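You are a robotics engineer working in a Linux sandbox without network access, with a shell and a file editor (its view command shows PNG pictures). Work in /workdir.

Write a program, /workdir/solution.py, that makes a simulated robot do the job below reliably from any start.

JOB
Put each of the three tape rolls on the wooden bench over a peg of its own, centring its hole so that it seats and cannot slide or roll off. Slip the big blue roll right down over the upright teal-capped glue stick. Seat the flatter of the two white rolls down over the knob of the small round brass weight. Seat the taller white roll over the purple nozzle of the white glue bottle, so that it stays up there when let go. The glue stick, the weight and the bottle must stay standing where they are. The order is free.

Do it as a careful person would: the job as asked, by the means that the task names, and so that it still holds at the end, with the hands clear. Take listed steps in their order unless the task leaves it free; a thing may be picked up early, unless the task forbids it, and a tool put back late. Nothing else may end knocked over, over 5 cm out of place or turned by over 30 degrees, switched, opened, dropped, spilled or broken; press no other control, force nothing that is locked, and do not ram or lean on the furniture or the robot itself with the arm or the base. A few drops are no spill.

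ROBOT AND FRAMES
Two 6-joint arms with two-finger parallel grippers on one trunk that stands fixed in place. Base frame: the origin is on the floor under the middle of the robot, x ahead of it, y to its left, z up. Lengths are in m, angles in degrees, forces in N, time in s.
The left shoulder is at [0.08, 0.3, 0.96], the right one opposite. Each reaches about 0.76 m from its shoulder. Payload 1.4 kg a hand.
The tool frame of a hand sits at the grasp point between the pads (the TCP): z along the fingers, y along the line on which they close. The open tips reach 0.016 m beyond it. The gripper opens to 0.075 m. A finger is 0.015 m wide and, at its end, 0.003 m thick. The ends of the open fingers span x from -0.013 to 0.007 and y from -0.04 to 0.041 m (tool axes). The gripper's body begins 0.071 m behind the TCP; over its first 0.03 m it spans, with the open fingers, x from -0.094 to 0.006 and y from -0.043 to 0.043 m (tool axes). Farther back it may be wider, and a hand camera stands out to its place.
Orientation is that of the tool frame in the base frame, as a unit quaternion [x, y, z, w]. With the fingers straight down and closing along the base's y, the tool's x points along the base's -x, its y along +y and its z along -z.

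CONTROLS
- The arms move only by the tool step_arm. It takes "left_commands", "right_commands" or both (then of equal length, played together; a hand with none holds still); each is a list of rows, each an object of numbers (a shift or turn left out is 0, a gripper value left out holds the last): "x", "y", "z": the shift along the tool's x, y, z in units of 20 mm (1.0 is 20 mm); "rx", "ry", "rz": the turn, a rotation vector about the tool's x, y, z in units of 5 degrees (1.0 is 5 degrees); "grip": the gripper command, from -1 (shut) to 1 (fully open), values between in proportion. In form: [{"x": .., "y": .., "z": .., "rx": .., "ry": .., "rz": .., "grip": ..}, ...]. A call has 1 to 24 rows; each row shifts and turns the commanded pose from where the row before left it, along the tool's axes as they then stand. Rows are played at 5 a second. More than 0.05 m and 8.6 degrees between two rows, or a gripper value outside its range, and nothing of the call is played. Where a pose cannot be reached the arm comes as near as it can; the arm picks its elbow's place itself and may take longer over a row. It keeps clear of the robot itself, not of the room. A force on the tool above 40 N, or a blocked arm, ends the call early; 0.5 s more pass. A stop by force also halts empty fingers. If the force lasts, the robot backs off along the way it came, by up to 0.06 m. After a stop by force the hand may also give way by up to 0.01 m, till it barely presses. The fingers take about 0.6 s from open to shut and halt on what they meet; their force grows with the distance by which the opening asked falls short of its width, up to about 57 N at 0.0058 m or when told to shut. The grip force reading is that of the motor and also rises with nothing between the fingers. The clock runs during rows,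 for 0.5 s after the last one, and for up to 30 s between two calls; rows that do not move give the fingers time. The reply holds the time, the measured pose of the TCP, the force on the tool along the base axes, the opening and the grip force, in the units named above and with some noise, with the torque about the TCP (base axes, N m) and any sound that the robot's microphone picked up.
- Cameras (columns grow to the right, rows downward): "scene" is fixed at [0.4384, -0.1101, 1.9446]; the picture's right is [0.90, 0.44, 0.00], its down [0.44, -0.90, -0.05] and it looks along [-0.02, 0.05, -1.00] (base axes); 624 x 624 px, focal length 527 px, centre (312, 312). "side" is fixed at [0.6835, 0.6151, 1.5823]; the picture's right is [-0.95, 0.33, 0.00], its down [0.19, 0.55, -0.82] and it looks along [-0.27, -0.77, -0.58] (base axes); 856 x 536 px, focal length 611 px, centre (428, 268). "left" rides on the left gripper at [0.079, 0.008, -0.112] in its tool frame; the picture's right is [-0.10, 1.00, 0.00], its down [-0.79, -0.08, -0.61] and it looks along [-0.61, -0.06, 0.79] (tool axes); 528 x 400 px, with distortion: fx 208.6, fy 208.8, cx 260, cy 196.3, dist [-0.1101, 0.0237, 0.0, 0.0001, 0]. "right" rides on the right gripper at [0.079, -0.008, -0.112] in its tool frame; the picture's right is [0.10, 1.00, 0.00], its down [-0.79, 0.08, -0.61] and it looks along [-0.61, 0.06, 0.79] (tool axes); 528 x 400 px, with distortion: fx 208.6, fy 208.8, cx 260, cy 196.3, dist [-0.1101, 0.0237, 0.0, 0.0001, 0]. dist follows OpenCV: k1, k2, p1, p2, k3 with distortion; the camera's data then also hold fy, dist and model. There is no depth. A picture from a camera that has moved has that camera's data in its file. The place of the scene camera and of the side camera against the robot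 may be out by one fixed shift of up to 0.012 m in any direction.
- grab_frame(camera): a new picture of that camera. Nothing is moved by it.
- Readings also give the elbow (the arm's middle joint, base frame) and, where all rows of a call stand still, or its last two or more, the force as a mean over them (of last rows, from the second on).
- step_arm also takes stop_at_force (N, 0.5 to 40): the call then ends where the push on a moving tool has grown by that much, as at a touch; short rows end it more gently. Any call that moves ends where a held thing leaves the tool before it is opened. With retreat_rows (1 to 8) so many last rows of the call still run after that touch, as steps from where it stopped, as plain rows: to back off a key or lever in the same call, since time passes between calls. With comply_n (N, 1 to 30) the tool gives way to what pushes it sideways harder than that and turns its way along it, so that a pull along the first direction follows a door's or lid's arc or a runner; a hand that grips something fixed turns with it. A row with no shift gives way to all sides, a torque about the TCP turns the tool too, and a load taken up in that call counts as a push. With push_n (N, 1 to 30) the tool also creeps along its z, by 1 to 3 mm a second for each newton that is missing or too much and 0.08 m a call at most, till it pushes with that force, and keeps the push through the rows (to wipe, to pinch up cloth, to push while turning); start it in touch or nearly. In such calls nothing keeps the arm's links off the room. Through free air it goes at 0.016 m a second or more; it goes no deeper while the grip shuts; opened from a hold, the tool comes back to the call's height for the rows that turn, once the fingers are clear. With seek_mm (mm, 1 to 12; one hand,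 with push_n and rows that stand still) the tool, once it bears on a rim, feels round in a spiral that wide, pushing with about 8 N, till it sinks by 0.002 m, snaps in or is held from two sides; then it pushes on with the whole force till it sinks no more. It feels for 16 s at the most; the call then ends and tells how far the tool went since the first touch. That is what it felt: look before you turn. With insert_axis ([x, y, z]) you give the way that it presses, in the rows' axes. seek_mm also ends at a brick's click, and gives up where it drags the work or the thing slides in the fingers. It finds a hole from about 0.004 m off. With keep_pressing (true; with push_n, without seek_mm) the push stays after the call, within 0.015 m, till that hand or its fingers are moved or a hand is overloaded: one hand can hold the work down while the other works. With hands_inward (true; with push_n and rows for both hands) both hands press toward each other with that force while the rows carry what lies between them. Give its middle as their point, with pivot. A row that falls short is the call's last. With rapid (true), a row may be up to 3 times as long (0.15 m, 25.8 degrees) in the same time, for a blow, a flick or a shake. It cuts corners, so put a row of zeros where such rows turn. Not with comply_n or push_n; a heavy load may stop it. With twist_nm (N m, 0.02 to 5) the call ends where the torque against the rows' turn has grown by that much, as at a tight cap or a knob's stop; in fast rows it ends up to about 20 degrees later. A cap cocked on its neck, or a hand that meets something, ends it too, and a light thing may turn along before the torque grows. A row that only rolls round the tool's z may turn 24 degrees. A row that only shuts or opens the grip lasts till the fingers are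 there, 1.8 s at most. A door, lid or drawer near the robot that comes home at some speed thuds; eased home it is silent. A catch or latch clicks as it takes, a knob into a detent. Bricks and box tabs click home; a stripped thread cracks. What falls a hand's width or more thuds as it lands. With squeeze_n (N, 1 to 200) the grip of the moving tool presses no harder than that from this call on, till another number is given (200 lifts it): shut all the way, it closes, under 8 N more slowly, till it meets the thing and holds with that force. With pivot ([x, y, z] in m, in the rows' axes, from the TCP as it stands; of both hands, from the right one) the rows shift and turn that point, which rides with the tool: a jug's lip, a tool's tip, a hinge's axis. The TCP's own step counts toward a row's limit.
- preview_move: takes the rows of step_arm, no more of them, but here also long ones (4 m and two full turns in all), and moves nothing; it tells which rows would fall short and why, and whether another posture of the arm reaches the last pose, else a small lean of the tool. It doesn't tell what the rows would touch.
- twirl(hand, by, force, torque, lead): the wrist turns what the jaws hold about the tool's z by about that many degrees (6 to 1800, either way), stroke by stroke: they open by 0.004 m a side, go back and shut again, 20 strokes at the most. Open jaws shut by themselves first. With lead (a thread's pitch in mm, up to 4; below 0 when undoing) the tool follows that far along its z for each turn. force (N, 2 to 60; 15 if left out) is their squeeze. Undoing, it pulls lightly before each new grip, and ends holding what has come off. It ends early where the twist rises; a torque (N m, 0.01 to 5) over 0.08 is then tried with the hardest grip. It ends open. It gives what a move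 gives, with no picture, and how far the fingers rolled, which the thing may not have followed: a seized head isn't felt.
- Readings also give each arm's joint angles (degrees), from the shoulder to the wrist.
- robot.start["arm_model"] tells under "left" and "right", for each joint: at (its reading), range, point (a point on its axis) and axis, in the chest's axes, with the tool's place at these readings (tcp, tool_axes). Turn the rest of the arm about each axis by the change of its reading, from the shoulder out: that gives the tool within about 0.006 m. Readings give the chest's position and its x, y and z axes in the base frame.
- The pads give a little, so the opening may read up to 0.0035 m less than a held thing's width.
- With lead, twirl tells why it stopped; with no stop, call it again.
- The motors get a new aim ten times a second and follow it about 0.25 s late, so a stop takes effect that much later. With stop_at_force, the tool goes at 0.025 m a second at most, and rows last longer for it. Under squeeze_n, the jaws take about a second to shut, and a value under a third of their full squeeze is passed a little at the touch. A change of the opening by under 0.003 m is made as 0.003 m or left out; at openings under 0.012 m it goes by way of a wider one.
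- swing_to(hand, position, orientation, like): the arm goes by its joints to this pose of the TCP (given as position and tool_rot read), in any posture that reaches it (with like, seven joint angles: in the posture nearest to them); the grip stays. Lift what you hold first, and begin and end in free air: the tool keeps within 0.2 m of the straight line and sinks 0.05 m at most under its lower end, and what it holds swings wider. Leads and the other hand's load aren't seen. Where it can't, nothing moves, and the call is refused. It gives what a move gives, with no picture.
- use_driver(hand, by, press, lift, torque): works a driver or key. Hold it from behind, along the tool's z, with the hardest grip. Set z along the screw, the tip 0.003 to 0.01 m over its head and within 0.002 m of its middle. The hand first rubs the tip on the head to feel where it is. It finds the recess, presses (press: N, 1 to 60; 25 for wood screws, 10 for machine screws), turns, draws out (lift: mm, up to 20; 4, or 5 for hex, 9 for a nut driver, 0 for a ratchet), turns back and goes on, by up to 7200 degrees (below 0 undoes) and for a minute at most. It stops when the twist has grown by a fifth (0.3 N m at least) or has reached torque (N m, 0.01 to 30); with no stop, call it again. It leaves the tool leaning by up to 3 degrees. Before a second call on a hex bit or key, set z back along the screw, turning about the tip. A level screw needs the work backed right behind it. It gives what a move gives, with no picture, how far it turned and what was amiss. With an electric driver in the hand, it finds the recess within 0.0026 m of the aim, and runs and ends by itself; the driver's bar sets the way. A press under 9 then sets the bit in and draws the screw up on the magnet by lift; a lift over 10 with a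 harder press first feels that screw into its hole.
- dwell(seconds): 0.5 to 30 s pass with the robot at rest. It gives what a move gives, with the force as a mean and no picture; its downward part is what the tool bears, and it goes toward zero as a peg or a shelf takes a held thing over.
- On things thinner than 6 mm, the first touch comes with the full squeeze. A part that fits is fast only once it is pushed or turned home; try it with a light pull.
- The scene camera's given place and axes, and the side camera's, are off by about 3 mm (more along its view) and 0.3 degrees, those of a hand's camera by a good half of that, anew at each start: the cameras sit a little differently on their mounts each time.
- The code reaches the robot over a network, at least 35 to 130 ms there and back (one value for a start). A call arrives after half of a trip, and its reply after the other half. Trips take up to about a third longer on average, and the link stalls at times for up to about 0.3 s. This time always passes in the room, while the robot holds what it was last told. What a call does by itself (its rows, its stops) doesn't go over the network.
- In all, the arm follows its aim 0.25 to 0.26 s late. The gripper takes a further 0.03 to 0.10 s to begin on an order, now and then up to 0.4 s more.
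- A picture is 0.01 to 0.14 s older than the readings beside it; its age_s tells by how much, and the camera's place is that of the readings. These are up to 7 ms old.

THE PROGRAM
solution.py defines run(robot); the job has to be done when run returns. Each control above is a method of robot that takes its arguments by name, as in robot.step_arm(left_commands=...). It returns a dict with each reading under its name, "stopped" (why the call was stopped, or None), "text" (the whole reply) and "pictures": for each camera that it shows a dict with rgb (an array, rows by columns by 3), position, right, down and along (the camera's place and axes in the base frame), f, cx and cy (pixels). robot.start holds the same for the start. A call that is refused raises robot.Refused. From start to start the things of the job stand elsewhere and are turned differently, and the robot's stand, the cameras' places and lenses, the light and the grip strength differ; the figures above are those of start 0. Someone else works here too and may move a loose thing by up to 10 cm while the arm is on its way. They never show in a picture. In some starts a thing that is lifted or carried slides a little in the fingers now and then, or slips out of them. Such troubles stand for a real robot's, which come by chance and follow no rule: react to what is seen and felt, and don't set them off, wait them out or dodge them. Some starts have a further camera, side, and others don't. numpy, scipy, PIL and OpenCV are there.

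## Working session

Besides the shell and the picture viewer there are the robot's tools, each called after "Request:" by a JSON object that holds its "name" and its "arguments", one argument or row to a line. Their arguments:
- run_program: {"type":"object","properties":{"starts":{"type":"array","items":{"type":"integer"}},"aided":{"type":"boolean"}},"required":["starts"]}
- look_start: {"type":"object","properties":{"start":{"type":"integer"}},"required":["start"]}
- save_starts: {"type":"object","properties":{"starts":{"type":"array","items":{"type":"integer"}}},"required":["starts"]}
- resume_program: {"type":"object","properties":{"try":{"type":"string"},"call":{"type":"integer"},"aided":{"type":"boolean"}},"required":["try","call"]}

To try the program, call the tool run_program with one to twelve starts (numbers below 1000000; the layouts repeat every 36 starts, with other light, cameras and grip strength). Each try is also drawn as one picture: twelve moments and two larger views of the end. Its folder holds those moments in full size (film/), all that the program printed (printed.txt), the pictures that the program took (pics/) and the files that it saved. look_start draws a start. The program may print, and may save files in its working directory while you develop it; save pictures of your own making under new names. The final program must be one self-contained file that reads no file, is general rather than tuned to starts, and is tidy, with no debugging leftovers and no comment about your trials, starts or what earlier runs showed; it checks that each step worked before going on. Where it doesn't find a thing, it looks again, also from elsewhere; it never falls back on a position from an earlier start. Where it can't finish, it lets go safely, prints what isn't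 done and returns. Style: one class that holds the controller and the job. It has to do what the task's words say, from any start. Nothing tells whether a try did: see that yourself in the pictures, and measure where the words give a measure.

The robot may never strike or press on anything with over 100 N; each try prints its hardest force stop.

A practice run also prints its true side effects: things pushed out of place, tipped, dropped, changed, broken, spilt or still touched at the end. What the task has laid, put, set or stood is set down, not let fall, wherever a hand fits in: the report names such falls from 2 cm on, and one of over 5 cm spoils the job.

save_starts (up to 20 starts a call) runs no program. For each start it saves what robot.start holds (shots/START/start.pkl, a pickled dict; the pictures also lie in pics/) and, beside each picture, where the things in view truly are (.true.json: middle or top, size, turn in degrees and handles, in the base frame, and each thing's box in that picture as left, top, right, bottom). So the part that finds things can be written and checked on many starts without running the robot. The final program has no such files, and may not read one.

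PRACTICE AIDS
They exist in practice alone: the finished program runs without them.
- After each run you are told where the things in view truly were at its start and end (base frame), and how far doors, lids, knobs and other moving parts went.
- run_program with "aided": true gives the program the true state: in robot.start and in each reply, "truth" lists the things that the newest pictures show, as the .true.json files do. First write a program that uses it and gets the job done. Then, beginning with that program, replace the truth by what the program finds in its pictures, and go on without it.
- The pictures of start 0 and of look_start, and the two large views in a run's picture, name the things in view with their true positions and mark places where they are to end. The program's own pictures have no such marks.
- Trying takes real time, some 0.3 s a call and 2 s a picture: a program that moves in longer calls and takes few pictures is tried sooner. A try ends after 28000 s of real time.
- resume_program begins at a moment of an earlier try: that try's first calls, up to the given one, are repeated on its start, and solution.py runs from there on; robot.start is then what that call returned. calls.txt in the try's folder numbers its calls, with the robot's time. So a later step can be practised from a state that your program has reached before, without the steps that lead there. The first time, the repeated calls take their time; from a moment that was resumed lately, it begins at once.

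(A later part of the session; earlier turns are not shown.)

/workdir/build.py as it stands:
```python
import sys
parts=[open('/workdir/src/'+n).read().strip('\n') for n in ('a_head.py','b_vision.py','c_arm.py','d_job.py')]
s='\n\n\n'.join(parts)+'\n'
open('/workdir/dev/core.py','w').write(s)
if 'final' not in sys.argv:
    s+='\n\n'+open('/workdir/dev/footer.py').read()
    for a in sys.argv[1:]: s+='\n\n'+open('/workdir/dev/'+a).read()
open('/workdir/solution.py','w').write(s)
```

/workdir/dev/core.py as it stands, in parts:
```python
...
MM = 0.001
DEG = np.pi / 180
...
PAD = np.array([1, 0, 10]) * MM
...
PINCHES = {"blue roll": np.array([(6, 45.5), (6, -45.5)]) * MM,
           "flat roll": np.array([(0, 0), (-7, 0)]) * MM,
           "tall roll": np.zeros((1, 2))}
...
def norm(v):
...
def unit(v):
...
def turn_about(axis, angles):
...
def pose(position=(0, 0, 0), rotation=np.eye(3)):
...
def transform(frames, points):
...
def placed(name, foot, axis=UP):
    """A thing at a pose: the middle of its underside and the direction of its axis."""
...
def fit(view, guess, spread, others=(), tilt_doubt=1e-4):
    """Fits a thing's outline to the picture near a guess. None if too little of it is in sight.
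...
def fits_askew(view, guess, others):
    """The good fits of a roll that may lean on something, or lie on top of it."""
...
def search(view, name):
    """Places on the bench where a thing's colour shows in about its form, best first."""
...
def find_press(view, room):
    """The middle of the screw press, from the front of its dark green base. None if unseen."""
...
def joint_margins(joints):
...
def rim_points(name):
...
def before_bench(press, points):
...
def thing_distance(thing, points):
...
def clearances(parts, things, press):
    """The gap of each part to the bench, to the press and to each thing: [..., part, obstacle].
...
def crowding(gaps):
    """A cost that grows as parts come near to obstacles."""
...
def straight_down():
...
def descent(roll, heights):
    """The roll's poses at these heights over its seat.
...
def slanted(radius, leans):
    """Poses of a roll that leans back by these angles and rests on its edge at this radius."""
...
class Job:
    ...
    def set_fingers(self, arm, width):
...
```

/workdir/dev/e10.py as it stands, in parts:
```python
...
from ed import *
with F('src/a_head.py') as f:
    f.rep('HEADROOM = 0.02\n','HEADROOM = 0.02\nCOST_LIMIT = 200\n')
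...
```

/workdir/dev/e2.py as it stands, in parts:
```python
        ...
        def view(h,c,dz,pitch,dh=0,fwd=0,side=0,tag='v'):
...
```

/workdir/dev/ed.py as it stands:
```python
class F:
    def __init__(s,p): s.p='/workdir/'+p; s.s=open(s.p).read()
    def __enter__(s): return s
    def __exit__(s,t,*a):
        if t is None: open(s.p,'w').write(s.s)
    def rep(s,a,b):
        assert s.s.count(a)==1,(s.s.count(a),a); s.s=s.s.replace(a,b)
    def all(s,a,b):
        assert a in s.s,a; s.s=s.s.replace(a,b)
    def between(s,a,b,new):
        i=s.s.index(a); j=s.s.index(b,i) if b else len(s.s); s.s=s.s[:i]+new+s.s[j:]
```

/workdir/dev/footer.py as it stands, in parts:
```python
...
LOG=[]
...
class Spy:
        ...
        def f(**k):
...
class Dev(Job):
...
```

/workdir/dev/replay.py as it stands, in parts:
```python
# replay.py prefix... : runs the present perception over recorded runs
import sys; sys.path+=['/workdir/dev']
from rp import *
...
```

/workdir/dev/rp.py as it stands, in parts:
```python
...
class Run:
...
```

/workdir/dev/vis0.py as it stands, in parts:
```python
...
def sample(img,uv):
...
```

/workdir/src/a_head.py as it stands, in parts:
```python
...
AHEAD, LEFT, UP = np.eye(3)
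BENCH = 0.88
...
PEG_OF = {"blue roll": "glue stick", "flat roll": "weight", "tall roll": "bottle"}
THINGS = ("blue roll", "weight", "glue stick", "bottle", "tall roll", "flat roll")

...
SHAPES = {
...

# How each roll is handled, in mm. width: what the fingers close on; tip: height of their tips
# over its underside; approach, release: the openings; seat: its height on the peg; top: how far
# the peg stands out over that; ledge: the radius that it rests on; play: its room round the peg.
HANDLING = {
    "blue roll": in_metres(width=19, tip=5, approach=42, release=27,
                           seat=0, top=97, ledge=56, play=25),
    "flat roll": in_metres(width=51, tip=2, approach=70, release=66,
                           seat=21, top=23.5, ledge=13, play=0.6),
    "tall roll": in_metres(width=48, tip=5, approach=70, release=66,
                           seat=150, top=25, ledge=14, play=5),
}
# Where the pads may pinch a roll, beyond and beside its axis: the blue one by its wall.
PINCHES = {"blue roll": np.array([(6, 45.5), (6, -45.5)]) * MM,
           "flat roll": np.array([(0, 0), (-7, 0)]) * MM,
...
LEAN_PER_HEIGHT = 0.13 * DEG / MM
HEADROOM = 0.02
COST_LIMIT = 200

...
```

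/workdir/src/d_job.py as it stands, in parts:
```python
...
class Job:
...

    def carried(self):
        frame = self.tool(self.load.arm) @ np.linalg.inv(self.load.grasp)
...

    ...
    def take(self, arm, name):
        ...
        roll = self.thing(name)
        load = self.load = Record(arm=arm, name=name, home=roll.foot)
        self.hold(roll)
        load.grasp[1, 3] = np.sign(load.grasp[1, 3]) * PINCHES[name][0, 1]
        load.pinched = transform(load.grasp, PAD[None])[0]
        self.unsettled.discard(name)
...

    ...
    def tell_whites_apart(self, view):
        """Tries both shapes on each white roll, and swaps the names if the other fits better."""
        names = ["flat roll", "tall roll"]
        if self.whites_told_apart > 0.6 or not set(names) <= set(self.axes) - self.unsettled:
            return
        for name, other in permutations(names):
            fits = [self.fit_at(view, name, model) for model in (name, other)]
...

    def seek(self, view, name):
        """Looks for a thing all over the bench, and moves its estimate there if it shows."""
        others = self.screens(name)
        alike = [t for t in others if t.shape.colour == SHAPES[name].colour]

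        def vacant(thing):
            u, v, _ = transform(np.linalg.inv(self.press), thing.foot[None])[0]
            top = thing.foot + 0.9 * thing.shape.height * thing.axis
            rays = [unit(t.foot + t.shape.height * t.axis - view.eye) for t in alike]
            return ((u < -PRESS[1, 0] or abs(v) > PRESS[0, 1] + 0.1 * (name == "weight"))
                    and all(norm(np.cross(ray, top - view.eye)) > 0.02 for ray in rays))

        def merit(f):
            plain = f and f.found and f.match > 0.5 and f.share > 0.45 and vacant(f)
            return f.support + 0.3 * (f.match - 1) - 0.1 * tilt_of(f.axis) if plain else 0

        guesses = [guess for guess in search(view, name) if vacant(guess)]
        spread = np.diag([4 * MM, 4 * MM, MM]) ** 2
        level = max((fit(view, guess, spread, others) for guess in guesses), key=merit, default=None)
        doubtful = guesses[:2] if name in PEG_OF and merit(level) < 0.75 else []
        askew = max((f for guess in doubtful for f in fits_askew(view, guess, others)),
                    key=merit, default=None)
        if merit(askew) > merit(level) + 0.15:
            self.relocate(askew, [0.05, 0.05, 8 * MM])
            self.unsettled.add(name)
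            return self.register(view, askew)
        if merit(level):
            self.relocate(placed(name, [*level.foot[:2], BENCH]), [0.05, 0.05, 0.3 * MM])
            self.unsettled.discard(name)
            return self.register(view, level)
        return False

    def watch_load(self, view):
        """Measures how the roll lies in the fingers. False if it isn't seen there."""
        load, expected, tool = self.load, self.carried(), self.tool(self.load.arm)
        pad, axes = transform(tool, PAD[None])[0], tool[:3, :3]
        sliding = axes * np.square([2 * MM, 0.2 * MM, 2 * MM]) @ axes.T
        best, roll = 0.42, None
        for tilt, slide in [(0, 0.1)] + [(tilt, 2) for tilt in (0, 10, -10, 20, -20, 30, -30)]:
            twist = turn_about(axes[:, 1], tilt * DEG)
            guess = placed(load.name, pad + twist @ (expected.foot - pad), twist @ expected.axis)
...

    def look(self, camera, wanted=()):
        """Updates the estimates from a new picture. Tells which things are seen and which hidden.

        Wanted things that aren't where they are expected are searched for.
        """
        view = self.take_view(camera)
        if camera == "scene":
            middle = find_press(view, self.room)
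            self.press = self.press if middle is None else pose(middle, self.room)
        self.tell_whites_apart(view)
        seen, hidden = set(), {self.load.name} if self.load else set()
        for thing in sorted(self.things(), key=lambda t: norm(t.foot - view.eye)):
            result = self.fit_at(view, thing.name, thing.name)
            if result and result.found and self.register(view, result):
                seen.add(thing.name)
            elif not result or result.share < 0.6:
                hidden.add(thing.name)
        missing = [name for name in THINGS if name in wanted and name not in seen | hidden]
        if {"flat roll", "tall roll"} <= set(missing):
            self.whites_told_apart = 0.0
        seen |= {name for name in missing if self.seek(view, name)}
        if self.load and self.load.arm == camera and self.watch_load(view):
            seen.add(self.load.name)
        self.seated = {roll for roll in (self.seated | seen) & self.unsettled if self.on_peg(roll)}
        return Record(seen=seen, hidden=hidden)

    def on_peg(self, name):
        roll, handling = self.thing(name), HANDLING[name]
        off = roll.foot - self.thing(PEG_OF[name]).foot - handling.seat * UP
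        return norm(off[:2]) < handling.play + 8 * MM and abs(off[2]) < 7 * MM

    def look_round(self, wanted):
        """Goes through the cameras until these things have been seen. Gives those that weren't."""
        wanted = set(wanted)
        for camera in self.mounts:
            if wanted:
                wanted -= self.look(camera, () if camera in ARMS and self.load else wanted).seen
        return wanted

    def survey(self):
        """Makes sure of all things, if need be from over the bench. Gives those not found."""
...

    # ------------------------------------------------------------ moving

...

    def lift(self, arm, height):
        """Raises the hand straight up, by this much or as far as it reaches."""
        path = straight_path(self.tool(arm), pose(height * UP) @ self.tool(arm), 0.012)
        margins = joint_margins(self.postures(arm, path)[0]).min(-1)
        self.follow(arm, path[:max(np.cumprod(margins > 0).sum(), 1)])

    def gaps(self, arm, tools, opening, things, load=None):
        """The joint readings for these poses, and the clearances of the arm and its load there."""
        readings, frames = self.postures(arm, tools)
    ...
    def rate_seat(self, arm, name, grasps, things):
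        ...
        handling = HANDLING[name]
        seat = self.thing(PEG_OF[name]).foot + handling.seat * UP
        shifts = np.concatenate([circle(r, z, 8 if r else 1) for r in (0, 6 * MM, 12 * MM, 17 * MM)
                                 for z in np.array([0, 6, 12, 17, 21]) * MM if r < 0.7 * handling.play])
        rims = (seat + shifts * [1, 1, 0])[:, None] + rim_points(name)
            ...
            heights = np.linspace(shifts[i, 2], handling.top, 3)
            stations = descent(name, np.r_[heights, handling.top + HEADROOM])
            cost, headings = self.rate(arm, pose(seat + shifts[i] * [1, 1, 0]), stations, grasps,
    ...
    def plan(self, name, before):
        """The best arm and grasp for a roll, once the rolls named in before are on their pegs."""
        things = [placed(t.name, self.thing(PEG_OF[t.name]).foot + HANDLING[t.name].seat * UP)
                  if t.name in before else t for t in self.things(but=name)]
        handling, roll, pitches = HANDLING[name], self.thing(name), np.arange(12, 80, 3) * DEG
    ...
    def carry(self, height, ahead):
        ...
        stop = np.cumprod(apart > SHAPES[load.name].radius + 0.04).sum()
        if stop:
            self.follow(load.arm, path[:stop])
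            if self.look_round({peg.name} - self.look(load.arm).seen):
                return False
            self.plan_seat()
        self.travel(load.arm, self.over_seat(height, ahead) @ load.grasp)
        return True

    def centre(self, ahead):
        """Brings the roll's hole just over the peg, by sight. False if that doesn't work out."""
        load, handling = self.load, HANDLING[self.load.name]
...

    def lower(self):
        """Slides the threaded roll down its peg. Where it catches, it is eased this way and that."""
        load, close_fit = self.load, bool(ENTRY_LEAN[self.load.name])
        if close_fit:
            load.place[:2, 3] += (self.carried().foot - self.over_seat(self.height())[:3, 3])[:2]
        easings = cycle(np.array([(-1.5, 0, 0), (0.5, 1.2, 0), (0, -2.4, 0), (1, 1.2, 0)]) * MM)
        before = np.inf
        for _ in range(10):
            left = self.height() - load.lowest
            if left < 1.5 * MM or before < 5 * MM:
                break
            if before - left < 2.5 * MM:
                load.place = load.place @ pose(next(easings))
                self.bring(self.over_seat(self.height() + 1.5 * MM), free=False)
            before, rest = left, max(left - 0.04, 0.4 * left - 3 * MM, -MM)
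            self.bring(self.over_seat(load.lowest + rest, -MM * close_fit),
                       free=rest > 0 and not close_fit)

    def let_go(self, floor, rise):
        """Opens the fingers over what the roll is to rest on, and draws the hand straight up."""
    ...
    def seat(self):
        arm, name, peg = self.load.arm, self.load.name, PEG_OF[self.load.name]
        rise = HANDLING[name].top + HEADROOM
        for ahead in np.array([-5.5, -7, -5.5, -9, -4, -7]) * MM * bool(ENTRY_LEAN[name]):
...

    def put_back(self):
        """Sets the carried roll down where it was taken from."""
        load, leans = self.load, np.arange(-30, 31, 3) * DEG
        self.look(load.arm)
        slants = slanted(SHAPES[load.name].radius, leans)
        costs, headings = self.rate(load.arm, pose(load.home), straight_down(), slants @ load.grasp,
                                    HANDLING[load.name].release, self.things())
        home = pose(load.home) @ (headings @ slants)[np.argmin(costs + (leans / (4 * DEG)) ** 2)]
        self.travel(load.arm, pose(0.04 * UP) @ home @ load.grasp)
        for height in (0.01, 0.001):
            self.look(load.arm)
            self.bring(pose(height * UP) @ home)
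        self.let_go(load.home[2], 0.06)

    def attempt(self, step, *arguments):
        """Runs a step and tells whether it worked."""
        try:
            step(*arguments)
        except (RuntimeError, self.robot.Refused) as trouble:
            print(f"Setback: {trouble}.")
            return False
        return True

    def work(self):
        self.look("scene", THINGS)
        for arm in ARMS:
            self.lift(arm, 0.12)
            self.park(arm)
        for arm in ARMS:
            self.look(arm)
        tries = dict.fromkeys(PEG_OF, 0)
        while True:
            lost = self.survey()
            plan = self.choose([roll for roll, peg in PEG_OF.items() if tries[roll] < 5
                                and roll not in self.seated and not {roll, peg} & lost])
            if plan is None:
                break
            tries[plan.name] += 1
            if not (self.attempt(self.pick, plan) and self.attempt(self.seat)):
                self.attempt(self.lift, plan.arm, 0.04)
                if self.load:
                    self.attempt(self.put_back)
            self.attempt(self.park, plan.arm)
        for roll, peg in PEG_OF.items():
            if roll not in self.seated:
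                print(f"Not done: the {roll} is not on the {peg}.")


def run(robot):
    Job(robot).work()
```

View /workdir/v/a.png

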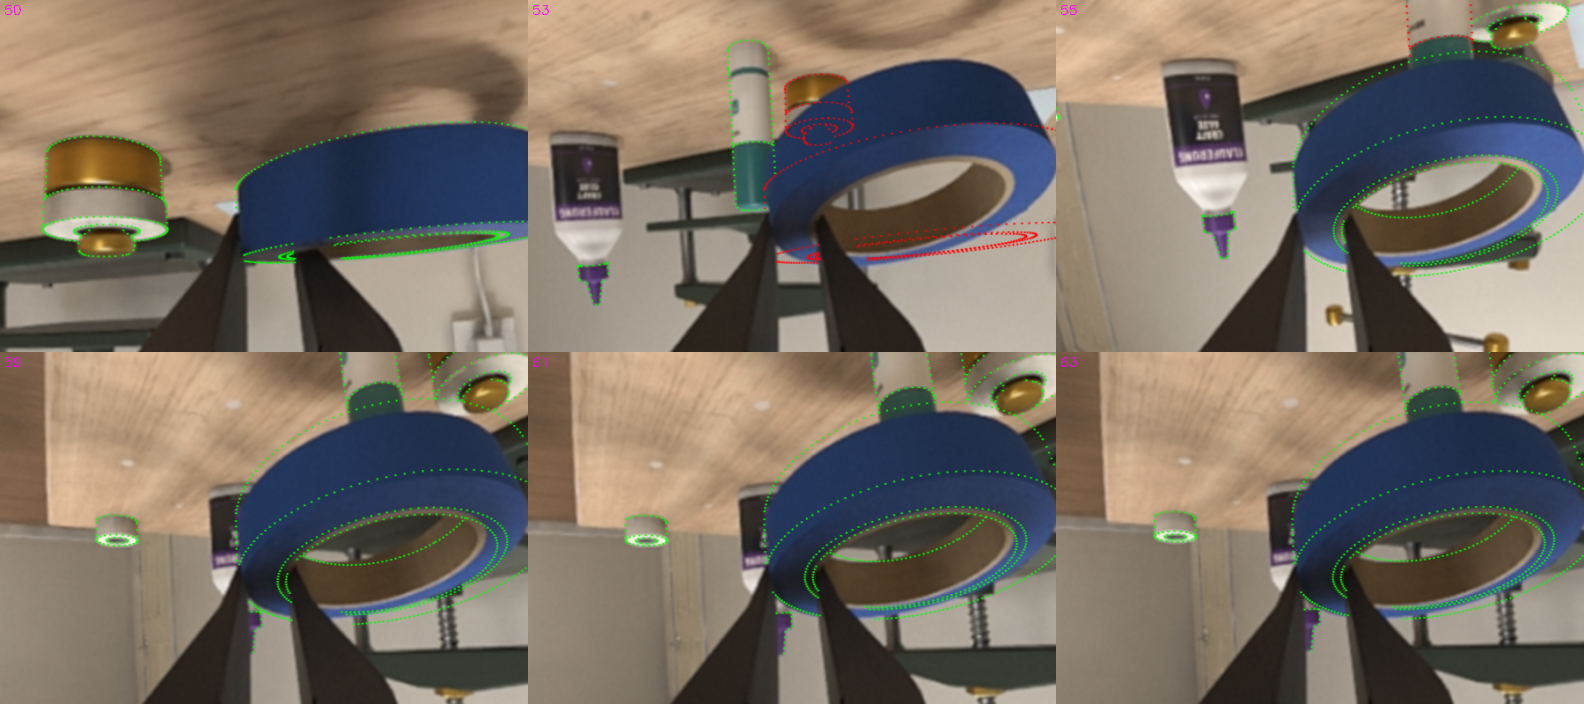

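```bash
cd /workdir && export OMP_NUM_THREADS=1 && cp -r src src_v3 && cat > dev/e11.py <<'E'
import sys; sys.path+=['/workdir/dev']
from ed import *
with F('src/d_job.py') as f:
    f.between('    def hold(self, roll):','    def take(self','''    def hold(self, roll):
        """Notes how the carried roll lies in the hand. Only one held by its wall can droop."""
        tool = self.tool(self.load.arm)
        ahead = unit(np.cross(tool[:3, 1], roll.axis))
        up = roll.axis if PINCHES[roll.name][0, 1] else np.cross(ahead, tool[:3, 1])
        frame = pose(roll.foot, np.stack([ahead, np.cross(up, ahead), up], 1))
        self.load.grasp = np.linalg.inv(frame) @ tool

''')
    f.between('    def watch_load(self, view):','    def look(self, camera','''    def watch_load(self, view):
        """Measures how the roll lies in the fingers. False if it isn't seen there."""
        load, expected, tool = self.load, self.carried(), self.tool(self.load.arm)
        pad, axes = transform(tool, PAD[None])[0], tool[:3, :3]
        sliding = axes * np.square([2 * MM, 0.2 * MM, 2 * MM]) @ axes.T

        def merit(f):
            change = norm(f.foot - expected.foot) / 0.04 + norm(f.axis - expected.axis)
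            return f.support - min(change / 2, 0.13)

        def ranked(guesses, scale):
            fits = (fit(view, guess, scale * sliding, self.things(), 6 * DEG) for guess in guesses)
            return sorted(filter(None, fits), key=merit, reverse=True)

        def slid(tilt, drop):
            twist = turn_about(axes[:, 1], tilt * DEG)
            foot = pad + twist @ (expected.foot - drop * MM * expected.axis - pad)
            return placed(load.name, foot, twist @ expected.axis)

        fits = ranked([expected], 0.1) + ranked([expected], 1)
        if max(map(merit, fits), default=0) < 0.75:
            trials = [slid(*slide) for slide in product(range(-30, 31, 10), (0, 7, 14))]
            for keep in (5, 3, 1):
                trials = ranked(trials, 1)[:keep]
                fits += trials
        roll = max(fits, key=merit, default=None)
        if not roll or merit(roll) < 0.5:
            return False
        # Unless it has plainly slid, its distance is partly taken from where it was pinched.
        self.hold(roll)
        moved = transform(tool @ np.linalg.inv(load.grasp), load.pinched[None])[0] - pad
        sliding *= 1 + (norm(np.cross(moved, unit(roll.foot - view.eye))) / (3 * MM)) ** 4
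        doubt = roll.covariance + np.outer(axes[:, 1], axes[:, 1]) * roll.shape.roughness ** 2
        roll.foot -= doubt @ np.linalg.solve(doubt + sliding, moved)
        self.hold(roll)
        return True

''')
E
python3 dev/e11.py && python3 build.py && cat > dev/q4.py <<'E'
# replay in-hand looks: error of load relative to peg error
import sys; sys.path+=['/workdir/dev']
from rp import *
for a in sys.argv[1:]:
    if '_' in a: r=Run(a.replace('_','_start')); print(a); continue
    t=time.time(); j=r.look(int(a)); import re
    print(re.search(r'\S*'+j.load.name[:4]+r':\S*',LOG[0]).group(0),' '.join(LOG[1].split()),'%.1fs'%(time.time()-t))
E
python3 dev/q4.py 017_40 50 53 55 59 61 63 017_46 19 22 25 27; cat dev/replay.py dev/rs.py
```

```text
017_40
blue:.94/1.0/.8 inhand [14.1 45.5 14.7] pitch 48.3 side -0.2 tilt 1.6 rel [ 84.9 129.6 26.3] err [-3.7 -1.6 0.8] [-2.9 -1.1 0.5] 0.7s
blue:.94/.9/.9 inhand [13.7 44.4 33.5] pitch 31.8 side 4.0 tilt 25.2 rel [-29.8 87.4 86.1] err [-4. -0.7 -0.6] [-2.9 -1.1 0.5] 2.1s
blue:.94/1.0/.9 inhand [13.9 44.4 33.6] pitch 31.8 side 4.0 tilt 33.9 rel [ -0.2 -9.9 106. ] err [-3.3 -1.2 -0.5] [-3. -1. 0.5] 2.7s
blue:.93/.9/.9 inhand [13.5 44.4 33.6] pitch 31.8 side 3.9 tilt 16.2 rel [ -7.8 -6.1 114.6] err [-3.8 0.3 -0.4] [-2.8 -0.9 0.5] 3.2s
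blue:.91/.9/.9 inhand [13.9 44.4 33.6] pitch 32.0 side 4.0 tilt 16.9 rel [ -7.6 -8.3 110.2] err [-3.6 0.2 0.2] [-2.7 -1. 0.5] 2.8s
blue:.89/.9/.9 inhand [13.8 44.4 33.3] pitch 32.0 side 3.9 tilt 17.6 rel [ -8.2 -6.5 111.3] err [-3.2 0. 0.3] [-2.7 -1. 0.5] 0.5s
017_46
blue:.99/1.0/.8 inhand [13.8 45.5 15.9] pitch 44.9 side 0.1 tilt 0.6 rel [-215.1 44.1 33.5] err [ 4.6 -5.1 -0.6] [ 4.6 -5.1 0.8] 0.4s
blue:.93/1.0/.9 inhand [18.4 43.6 32.1] pitch 35.8 side 6.4 tilt 26.8 rel [-90.1 25.7 100.3] err [ 3.5 -4.5 -0.2] [ 4.7 -5. 0.8] 2.1s
blue:.91/1.0/.9 inhand [18.3 43.5 32.8] pitch 35.8 side 6.4 tilt 18.2 rel [-13.5 -4.4 116.3] err [ 4.5 -4.8 0.5] [ 5. -4.7 0.8] 1.8s
blue:.92/1.0/.9 inhand [18.3 43.7 32.1] pitch 35.8 side 6.4 tilt 17.7 rel [-12.5 -4.9 106.7] err [ 4. -4.2 0. ] [ 5.4 -4.6 0.8] 1.8s
# replay.py prefix... : runs the present perception over recorded runs
import sys; sys.path+=['/workdir/dev']
from rp import *
import multiprocessing as mp
def replay(name,upto=None):
    r=Run(name); j=Dev(Spy(r)); out=[]; LOG.clear()
    for n in range(1,len(r.calls)):
        fn,k,c=r.calls[n]; r.i=n-1; j.robot.n=n-1
        if 'refused' in c: continue
        if fn=='grab_frame':
            cam,w,_=r.snaps[n]; j.seen=seen=j.look(cam,w).seen; Dev.snaps.clear()
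            if n==upto: return j
            T=j.robot.truth; ts=j.things()+([j.carried()] if j.load else [])
            err={t.name:(t.foot+t.axis*t.shape.height/2-T[NAMES[t.name]]['centre'])*1e3 for t in ts if NAMES[t.name] in T}
            fits={}
            for g,f in FITS:
                if f and f.support>fits.get(g.name,(0,))[0]: fits[g.name]=(f.support,f.match,f.share)
            out.append(dict(run=name,n=n,cam=cam,seen=seen,err=err,fits=fits,load=j.load and j.load.name,arm=j.load and j.load.arm,chi=[float(x) for x in j.chi],seated=set(j.seated),pos={t.name:t.foot for t in ts},eye=j.view.eye,tilt={t.name:(tilt_of(t.axis)/DEG,T.get(NAMES[t.name],{}).get('tilt')) for t in ts}))
            continue
        j.robot.note(fn,k,c); arm='left' if 'left_commands' in k else 'right'; row=k[arm+'_commands'][0]
        later=[m for m in r.snaps if m>n]; nl=r.snaps[min(later)][2]['load'] if later else None
        if 'grip' in row and row['grip']>-1 and j.load:
            t=j.carried(); on=norm((t.foot-j.thing(PEG_OF[t.name]).foot)[:2])<.03
            j.set_fingers=j.lift=lambda *a:None; j.let_go(BENCH+HANDLING[t.name].seat*on,0); del j.set_fingers,j.lift
        j.note_pose(arm,j.read_pose(c,arm)); j.hands[arm].opening=c[arm+'_gripper_width']
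        if j.load and j.load.arm==arm and j.hands[arm].opening<HANDLING[j.load.name].width-.01: j.load=None
        if row.get('grip')==-1 and nl: j.take(arm,nl.name)
    open(r.dir+'/replay.txt','w').write('\n'.join(LOG)+'\n')
    return out
if __name__=='__main__':
    cv2.setNumThreads(1)
    names=[os.path.basename(d) for a in sys.argv[1:] for d in sorted(glob.glob('/workdir/runs/'+a+'*'))]
    with mp.Pool(2) as p: R=sum(p.map(replay,names,1),[])
    pickle.dump(R,open('/workdir/dev/replay.pkl','wb'))
import sys; sys.path+=['/workdir/dev']
from rp import *
R=pickle.load(open('/workdir/dev/replay.pkl','rb')); tag=lambda x:x['run'].replace('_start','_')+'#%d'%x['n']
for roll,peg in PEG_OF.items():
    L=[x for x in R if x['load']==roll and x['cam']==x['arm']]
    s=np.array([x['fits'].get(roll,(0,))[0] for x in L]); print(roll,len(L),'support pct',np.percentile(s,[0,5,25,50])*100,'unseen',[tag(x) for x in L if roll not in x['seen']][:8])
    N=[x for x in L if peg in x['err'] and roll in x['err'] and norm((x['pos'][roll]-x['pos'][peg])[:2])<.03]
    if not N: continue
    E=[]
    for x in N:
        a=unit((x['pos'][peg]-x['eye'])*[1,1,0]); e=x['err'][roll]-x['err'][peg]; E.append([e@a,e@np.cross(UP,a),e[2],x['tilt'][roll][0]-x['tilt'][roll][1]])
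    E=np.array(E); print('   rel err',np.median(E,0),E.std(0),'worst',[(tag(N[i]),E[i,k].round(1).item()) for k,i in enumerate(np.abs(E).argmax(0))],'peg unseen',[tag(x) for x in N if peg not in x['seen']][:8])
print('missed:',' '.join('%s:%s%s:%.2f/%.1f'%(tag(x),x['cam'][:2],n[:4],*f[:2]) for x in R for n,f in x['fits'].items() if n in x['pos'] and n not in x['seen'] and f[2]>.6 and n!=x['load'] and not (x['run']=='010_start5' and n=='glue stick'))[:1500].replace('0.','.'))
print('chi:',' '.join('%s:%s%d'%(tag(x),x['cam'][:2],max(x['chi'])) for x in R if x['chi'] and max(x['chi'])>25)[:1500],len(R))
print('big err:',' '.join(sorted({'%s:%s'%(x['run'].replace('_start','_'),n[:4]) for x in R for n,e in x['err'].items() if norm(e)>20})))
```

```bash
cd /workdir && export OMP_NUM_THREADS=1 && cat > dev/e12.py <<'E'
import sys; sys.path+=['/workdir/dev']
from ed import *
with F('src/a_head.py') as f:
    f.between('# How each roll is handled','# Where the pads may pinch','''# How each roll is handled, in mm. width: what the fingers close on; tip: height of their tips
# over its underside; approach, release: the openings; seat: its height on the peg; top: how far
# the peg stands out over that; hover: the height over the seat from which it comes down;
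# ledge: the radius that it rests on; play: its room round the peg.
HANDLING = {
    "blue roll": in_metres(width=19, tip=5, approach=42, release=27,
                           seat=0, top=97, hover=128, ledge=56, play=25),
    "flat roll": in_metres(width=51, tip=2, approach=70, release=66,
                           seat=21, top=23.5, hover=44, ledge=13, play=0.6),
    "tall roll": in_metres(width=48, tip=5, approach=70, release=66,
                           seat=150, top=25, hover=46, ledge=14, play=5),
}
''')
    f.rep('HEADROOM = 0.02\n','')
with F('src/d_job.py') as f:
    f.between('    def seek(self, view, name):','    def watch_load','''    def seek(self, view, name):
        """Looks for a thing all over the bench, and moves its estimate there if it shows."""
        shape, others = SHAPES[name], self.screens(name)
        alike = [t for t in others if t.shape.colour == shape.colour]
        pegs = [t for t in others if t.name not in PEG_OF]
        spread = np.diag([4 * MM, 4 * MM, MM]) ** 2

        def vacant(thing):
            u, v, _ = transform(np.linalg.inv(self.press), thing.foot[None])[0]
            top = thing.foot + 0.9 * shape.height * thing.axis
            rays = [unit(t.foot + t.shape.height * t.axis - view.eye) for t in alike]
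            return ((u < -PRESS[1, 0] or abs(v) > PRESS[0, 1] + 0.1 * (name == "weight"))
                    and all(norm(np.cross(ray, top - view.eye)) > 0.02 for ray in rays))

        def merit(f):
            if not (f and f.found and f.match > 0.5 and f.share > 0.45 and vacant(f)):
                return 0
            wall = f.foot + circle(0.7 * shape.radius, shape.height / 2, 24) @ tilt_to(f.axis).T
            clash = any(thing_distance(peg, wall).min() < -8 * MM for peg in pegs)
            return 0 if clash else f.support + 0.3 * (f.match - 1) - 0.1 * tilt_of(f.axis)

        def best(fits):
            return max(fits, key=merit, default=None)

        seats = [placed(name, peg.foot + HANDLING[name].seat * UP)
                 for peg in pegs if peg.name == PEG_OF.get(name)]
        guesses = [guess for guess in search(view, name) if vacant(guess)]
        level = best(fit(view, guess, spread, others) for guess in seats + guesses)
        doubtful = guesses[:2] if name in PEG_OF and merit(level) < 0.75 else []
        askew = best(f for guess in doubtful for f in fits_askew(view, guess, others))
        if merit(askew) > merit(level) + 0.15:
            self.relocate(askew, [0.05, 0.05, 8 * MM])
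            self.unsettled.add(name)
            return self.register(view, askew)
        if merit(level):
            floor = min([BENCH] + [s.foot[2] for s in seats], key=lambda z: abs(z - level.foot[2]))
            self.relocate(placed(name, [*level.foot[:2], floor]), [0.05, 0.05, 0.3 * MM])
            self.unsettled.discard(name)
            return self.register(view, level)
        return False

''')
    f.between('    def look(self, camera','    # ------------------------------------------------------------ moving','''    def look(self, camera, wanted=()):
        """Updates the estimates from a new picture. Tells which things are seen and which hidden.

        Things that aren't where they are expected are searched for; with a hand's camera, only
        the wanted ones are.
        """
        view = self.take_view(camera)
        if camera == "scene":
            middle = find_press(view, self.room)
            self.press = self.press if middle is None else pose(middle, self.room)
        self.tell_whites_apart(view)
        seen, hidden = set(), {self.load.name} if self.load else set()
        for thing in sorted(self.things(), key=lambda t: norm(t.foot - view.eye)):
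            result = self.fit_at(view, thing.name, thing.name)
            if result and result.found and self.register(view, result):
                seen.add(thing.name)
            elif not result or result.share < 0.6:
                hidden.add(thing.name)
        hidden |= {PEG_OF[roll] for roll in WHITES & seen if self.on_peg(roll)}
        missing = [name for name in THINGS
                   if name not in seen | hidden and (name in wanted or camera not in ARMS)]
        if WHITES <= set(missing):
            self.whites_told_apart = 0.0
        seen |= {name for name in missing if self.seek(view, name)}
        if self.load and self.load.arm == camera and self.watch_load(view):
            seen.add(self.load.name)
        self.seated = {roll for roll in PEG_OF if roll in self.seated | seen and self.on_peg(roll)}
        return Record(seen=seen, hidden=hidden)

    def on_peg(self, name):
        if not {name, PEG_OF[name]} <= set(self.axes):
            return False
        off = self.thing(name).foot - self.seat_of(name)
        return norm(off[:2]) < HANDLING[name].play + 8 * MM and abs(off[2]) < 7 * MM

    def look_round(self, wanted):
        """Goes through the cameras until these things have been seen. Gives those that weren't."""
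        wanted = set(wanted)
        for camera in self.mounts:
            if wanted:
                seen = self.look(camera, () if self.load else wanted).seen
                wanted -= seen | {PEG_OF[roll] for roll in WHITES & seen & self.seated}
        return wanted

    def survey(self):
        """Makes sure of all things, if need be from over the bench. Gives those not found."""
        def unfinished(names):
            return set(names) - self.seated - {PEG_OF[roll] for roll in self.seated}

        lost = unfinished(self.look_round(THINGS))
        for arm in reversed(ARMS):
            for bearing, pitch in ((0, 45), (35, 45), (60, 45), (20, 70), (-20, 55)):
                lookout = self.lookout(arm, bearing * DEG, 0.33, 0.27, pitch * DEG)
                if lost and self.attempt(self.travel, arm, lookout):
                    lost = unfinished(lost - self.look(arm, lost).seen)
            self.attempt(self.park, arm)
        return lost

''')
    f.rep('''    def carried(self):''','''    def seat_of(self, name):
        return self.thing(PEG_OF[name]).foot + HANDLING[name].seat * UP

    def carried(self):''')
    f.rep('''        seat = self.thing(PEG_OF[name]).foot + handling.seat * UP
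        shifts = np.concatenate([circle(r, z, 8 if r else 1) for r in (0, 6 * MM, 12 * MM, 17 * MM)
                                 for z in np.array([0, 6, 12, 17, 21]) * MM if r < 0.7 * handling.play])''','''        seat, steps = self.seat_of(name), np.array([0, 6, 12, 17, 21]) * MM
        shifts = np.concatenate([circle(r, z, 8 if r else 1) for r, z in product(steps, steps)
                                 if r < 0.7 * handling.play])''')
    f.rep('handling.top + HEADROOM]','handling.hover]')
    f.rep('''        things = [placed(t.name, self.thing(PEG_OF[t.name]).foot + HANDLING[t.name].seat * UP)
                  if t.name in before else t for t in self.things(but=name)]''','''        things = [placed(t.name, self.seat_of(t.name)) if t.name in before else t
                  for t in self.things(but=name)]''')
    f.rep('''        load = self.load
        seat = self.thing(PEG_OF[load.name]).foot + HANDLING[load.name].seat * UP
        return (pose(seat) @ load.place @ pose(ahead * AHEAD) @ descent(load.name, height)
                @ load.slant)''','''        load = self.load
        return (pose(self.seat_of(load.name)) @ load.place @ pose(ahead * AHEAD)
                @ descent(load.name, height) @ load.slant)''')
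    f.rep('''        names = ["flat roll", "tall roll"]
        if self.whites_told_apart > 0.6 or not set(names) <= set(self.axes) - self.unsettled:
            return
        for name, other in permutations(names):''','''        names, lying = sorted(WHITES), set(self.axes) - self.unsettled - self.seated
        if self.whites_told_apart > 0.6 or not WHITES <= lying:
            return
        for name, other in permutations(names):''')
    f.between('    def lift(self, arm, height):','    def gaps(','''    def lift(self, arm, height):
        """Raises the hand by this much or as far as it goes, leaning it back to stay in reach."""
        tool, lean = self.tool(arm), swivel(LEFT, -LEAN_PER_HEIGHT * height)
        path = straight_path(tool, pose(height * UP) @ tool @ lean, 0.012)
        margins = joint_margins(self.postures(arm, path)[0]).min(-1)
        self.follow(arm, path[:max(np.cumprod(margins >= min(margins[0], 0)).sum(), 1)])

''')
    f.between('        if stop:\n            self.follow(load.arm, path[:stop])','    def centre(','''        if stop:
            self.follow(load.arm, path[:stop])
        seen = self.look(load.arm).seen
        if load.name not in seen or self.look_round({peg.name} - seen):
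            return False
        self.plan_seat()
        self.travel(load.arm, self.over_seat(height, ahead) @ load.grasp)
        return True

''')
    f.between('    def lower(self):','    def let_go(','''    def lower(self):
        """Slides the threaded roll down its peg. Where it catches, it is eased to and fro."""
        load, close_fit = self.load, bool(ENTRY_LEAN[self.load.name])
        if close_fit:
            load.place[:2, 3] += (self.carried().foot - self.over_seat(self.height())[:3, 3])[:2]
        easings = cycle(np.array([(-1.5, 0, 0), (0.5, 1.2, 0), (0, -2.4, 0), (1, 1.2, 0)]) * MM)
        before, free = np.inf, not close_fit
        for _ in range(10):
            left = self.height() - load.lowest
            if left < 1.5 * MM or before < 5 * MM:
                break
            if before - left < 2.5 * MM:
                load.place, free = load.place @ pose(next(easings)), False
                self.bring(self.over_seat(self.height() + 1.5 * MM), free)
            before, rest = left, max(left - 0.04, 0.4 * left - 3 * MM, -MM)
            self.bring(self.over_seat(load.lowest + rest, -MM * close_fit), free and rest > 3 * MM)

''')
    f.rep('rise = HANDLING[name].top + HEADROOM','rise = HANDLING[name].hover')
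    f.between('    def put_back(self):','    def attempt(','''    def put_back(self):
        """Sets the carried roll down on a free spot near to where it was taken from."""
        load, leans, steps = self.load, np.arange(-30, 31, 3) * DEG, np.arange(-5, 6) * 0.02
        self.look("scene")
        self.look(load.arm)
        spots = grid(load.home[0] + steps, load.home[1] + steps, [BENCH])
        gaps = clearances([(spots[:, None] + rim_points(load.name), 0.01)], self.things(), self.press)
        costs = crowding(gaps[..., 1:]) + 100 * (before_bench(self.press, spots) > -0.05)
        spot = pose(spots[np.argmin(costs + norm(spots - load.home) / 0.02)])
        slants = slanted(SHAPES[load.name].radius, leans)
        costs, headings = self.rate(load.arm, spot, straight_down(), slants @ load.grasp,
                                    HANDLING[load.name].release, self.things())
        spot = spot @ (headings @ slants)[np.argmin(costs + (leans / (4 * DEG)) ** 2)]
        self.travel(load.arm, pose(0.04 * UP) @ spot @ load.grasp)
        for height in (0.01, 0.001):
            self.look(load.arm)
            self.bring(pose(height * UP) @ spot)
        self.let_go(BENCH, 0.06)

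    def back_out(self, arm):
        """After a setback, gets the hand clear and empty."""
        for _ in range(3):
            self.attempt(self.lift, arm, 0.04)
            if not self.load or self.attempt(self.put_back):
                return
        if self.load:
            self.attempt(self.let_go, BENCH, 0.06)

''')
    f.between('    def work(self):','def run(robot)','''    def work(self):
        self.look("scene")
        for arm in ARMS:
            self.attempt(self.lift, arm, 0.12)
            self.attempt(self.park, arm)
        for arm in ARMS:
            self.look(arm)
        tries = dict.fromkeys(PEG_OF, 0)
        while True:
            lost = self.survey()
            plan = self.choose([roll for roll, peg in PEG_OF.items() if tries[roll] < 5
                                and roll not in self.seated and not {roll, peg} & lost])
            if plan is None:
                break
            tries[plan.name] += 1
            if not (self.attempt(self.pick, plan) and self.attempt(self.seat)):
                self.back_out(plan.arm)
            self.attempt(self.park, plan.arm)
        for roll, peg in PEG_OF.items():
            if roll not in self.seated:
                print(f"Not done: the {roll} is not on the {peg}.")


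''')
with F('src/a_head.py') as f:
    f.rep('THINGS = (','WHITES = {"flat roll", "tall roll"}\nTHINGS = (')
E
python3 dev/e12.py && python3 build.py && (python3 dev/t13.py $(seq 0 17) > /tmp/a.txt & python3 dev/t13.py $(seq 18 35) > /tmp/b.txt; wait; cat /tmp/a.txt /tmp/b.txt)
```

```text
0 f R c14 p39 e56 g34/28 | b R c12 p51 l3 o6 e60 g17/7 | t R c5 p39 e61 g44/39 12s
1 f R c14 p30 e68 g40/28 | b L c11 p51 l3 o6 e99 g14/7 | t R c7 p57 e41 g21/39 17s
2 b L c11 p51 l3 o6 e102 g14/7 | f R c14 p36 e56 g31/28 | t R c6 p48 e84 g22/39 16s
3 f R c18 p51 l1 e47 g27/11 | b R c11 p51 l3 o6 e63 g15/7 | t R c5 p39 e59 g38/39 17s
4 f L c16 p33 e36 g38/15 | b L c13 p48 l3 o12 e101 g16/9 | t R c5 p45 e52 g44/39 17s
5 b L c11 p51 l3 o6 e55 g38/7 | f R c15 p48 e60 g31/24 | t R c5 p48 e57 g23/39 8s
6 f R c15 p42 e50 g32/28 | b R c14 p51 l3 o12 e45 g27/10 | t R c5 p42 e60 g30/39 13s
7 t R c6 p54 e47 g46/39 | f R c15 p45 l1 e51 g26/14 | b L c11 p51 l3 o6 e89 g22/7 18s
8 f R c88 p57 l10 e15 g39/3 d17 | b L c37 p51 l6 o17 e26 g14/3 | t R c8 p75 e36 g28/39 30s
9 b L c11 p51 l3 o6 e62 g14/7 | f R c15 p48 l1 e50 g20/28 | t R c6 p51 e41 g15/39 9s
10 b L c15 p42 l3 o17 e72 g48/11 | f L c14 p39 l1 e54 g40/28 | t R c6 p51 e41 g15/39 10s
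11 b L c12 p48 l3 o12 e61 g22/10 | t R c6 p54 e51 g34/39 | f R c15 p48 l1 e52 g19/28 11s
12 b L c11 p51 l3 o6 e83 g13/7 | f R c15 p48 l1 e54 g20/18 | t R c7 p60 e44 g21/39 11s
13 b L c11 p51 l3 o6 e102 g14/7 | f R c14 p39 e55 g23/28 | t R c5 p42 e57 g36/39 14s
14 t R c5 p42 e59 g37/39 | b L c11 p51 l3 o6 e80 g14/7 | f R c14 p30 e64 g36/28 16s
15 b L c14 p48 l3 o12 e54 g22/10 | t R c6 p48 e61 g22/39 | f R c19 p51 l1 e47 g24/13 9s
16 b L c11 p51 l3 o6 e67 g14/7 | f R c14 p33 e57 g35/26 | t R c5 p45 e51 g30/39 12s
17 f R c14 p36 e52 g34/28 | b L c11 p51 l3 o6 e68 g14/7 | t R c6 p51 e45 g15/39 15s
18 b L c11 p51 l3 o6 e90 g15/7 | f R c15 p42 e53 g32/28 | t R c7 p57 e40 g52/39 12s
19 b L c11 p51 l3 o6 e83 g14/7 | f L c22 p51 l2 e36 g11/8 | t R c6 p48 e45 g22/39 31s
20 f R c14 p39 e52 g42/28 | b L c11 p51 l3 o6 e114 g14/7 | t R c5 p36 e58 g54/39 16s
21 b L c11 p51 l3 o6 e89 g14/7 | f L c14 p27 e67 g42/20 | t L c6 p51 e48 g22/39 15s
22 f R c17 p57 l1 e35 g48/17 | b L c11 p51 l3 o6 e90 g15/7 | t R c6 p48 e53 g22/39 15s
23 f R c17 p54 l1 e39 g35/14 | b L c12 p48 l3 o12 e54 g22/10 | t R c5 p42 e57 g37/39 14s
24 f L c17 p54 l1 e34 g44/15 | b L c11 p51 l3 o6 e106 g15/7 | t R c6 p51 e52 g27/39 17s
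25 b L c11 p51 l3 o6 e96 g14/7 | f L c14 p33 e60 g32/28 | t R c6 p48 e60 g23/39 14s
26 b L c11 p51 l3 o6 e62 g39/7 | t R c5 p45 e53 g30/39 | f R c15 p48 l1 e52 g19/28 11s
27 f R c15 p48 e52 g20/20 | b L c11 p48 l3 o6 e73 g22/6 | t R c6 p51 e43 g15/39 14s
28 b L c11 p51 l3 o6 e106 g14/7 | f R c14 p30 e78 g40/28 | t R c6 p51 e42 g15/39 14s
29 b L c11 p51 l3 o6 e67 g43/7 | t R c5 p42 e57 g37/39 | f R c15 p48 l1 e51 g20/28 14s
30 b L c11 p51 l3 o6 e52 g43/7 | f R c15 p42 e57 g36/28 | t R c7 p66 e41 g34/39 7s
31 b R c10 p63 l3 o6 e93 g24/13 | f R c14 p27 e65 g28/28 | t R c5 p36 e62 g42/39 14s
32 b L c11 p51 l3 o6 e94 g14/7 | f L c15 p45 e54 g26/26 | t R c5 p39 e60 g38/39 13s
33 b L c11 p51 l3 o6 e74 g35/7 | f L c14 p39 e54 g41/28 | t R c5 p42 e54 g32/39 19s
34 b L c11 p51 l3 o6 e87 g35/7 | f L c15 p51 l1 e48 g27/27 | t R c6 p51 e45 g16/39 13s
35 b L c12 p48 l3 o12 e65 g21/9 | f R c15 p42 l1 e53 g34/28 | t R c5 p42 e57 g27/39 19s
```

```bash
cd /workdir && cat > dev/x5.py <<'E'
# dev only: lets a roll fall once, to practise the recovery
import random
_fo=Dev.follow
DROP={n:random.choice([0,1,1,1,2,3]) for n in random.sample(list(PEG_OF),2)}; COUNT={}
def follow(s,arm,tools,*a,**k):
    if s.load:
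        n=s.load.name; COUNT[n]=COUNT.get(n,-1)+1
        if DROP.get(n)==COUNT[n]:
            m=random.randint(1,len(tools)); _fo(s,arm,tools[:m],*a,**k); load,s.load=s.load,None
            s.load=load; print('DROP',n,'at',s.robot.n,(s.carried().foot-s.thing(PEG_OF[n]).foot)*1e3); s.load=None
            s.set_fingers(arm,HANDLING[n].width+.018); s.load=load; s.set_fingers(arm,0); return
    _fo(s,arm,tools,*a,**k)
Dev.follow=follow
E
python3 build.py x5.py
```

```text
(no output)
```

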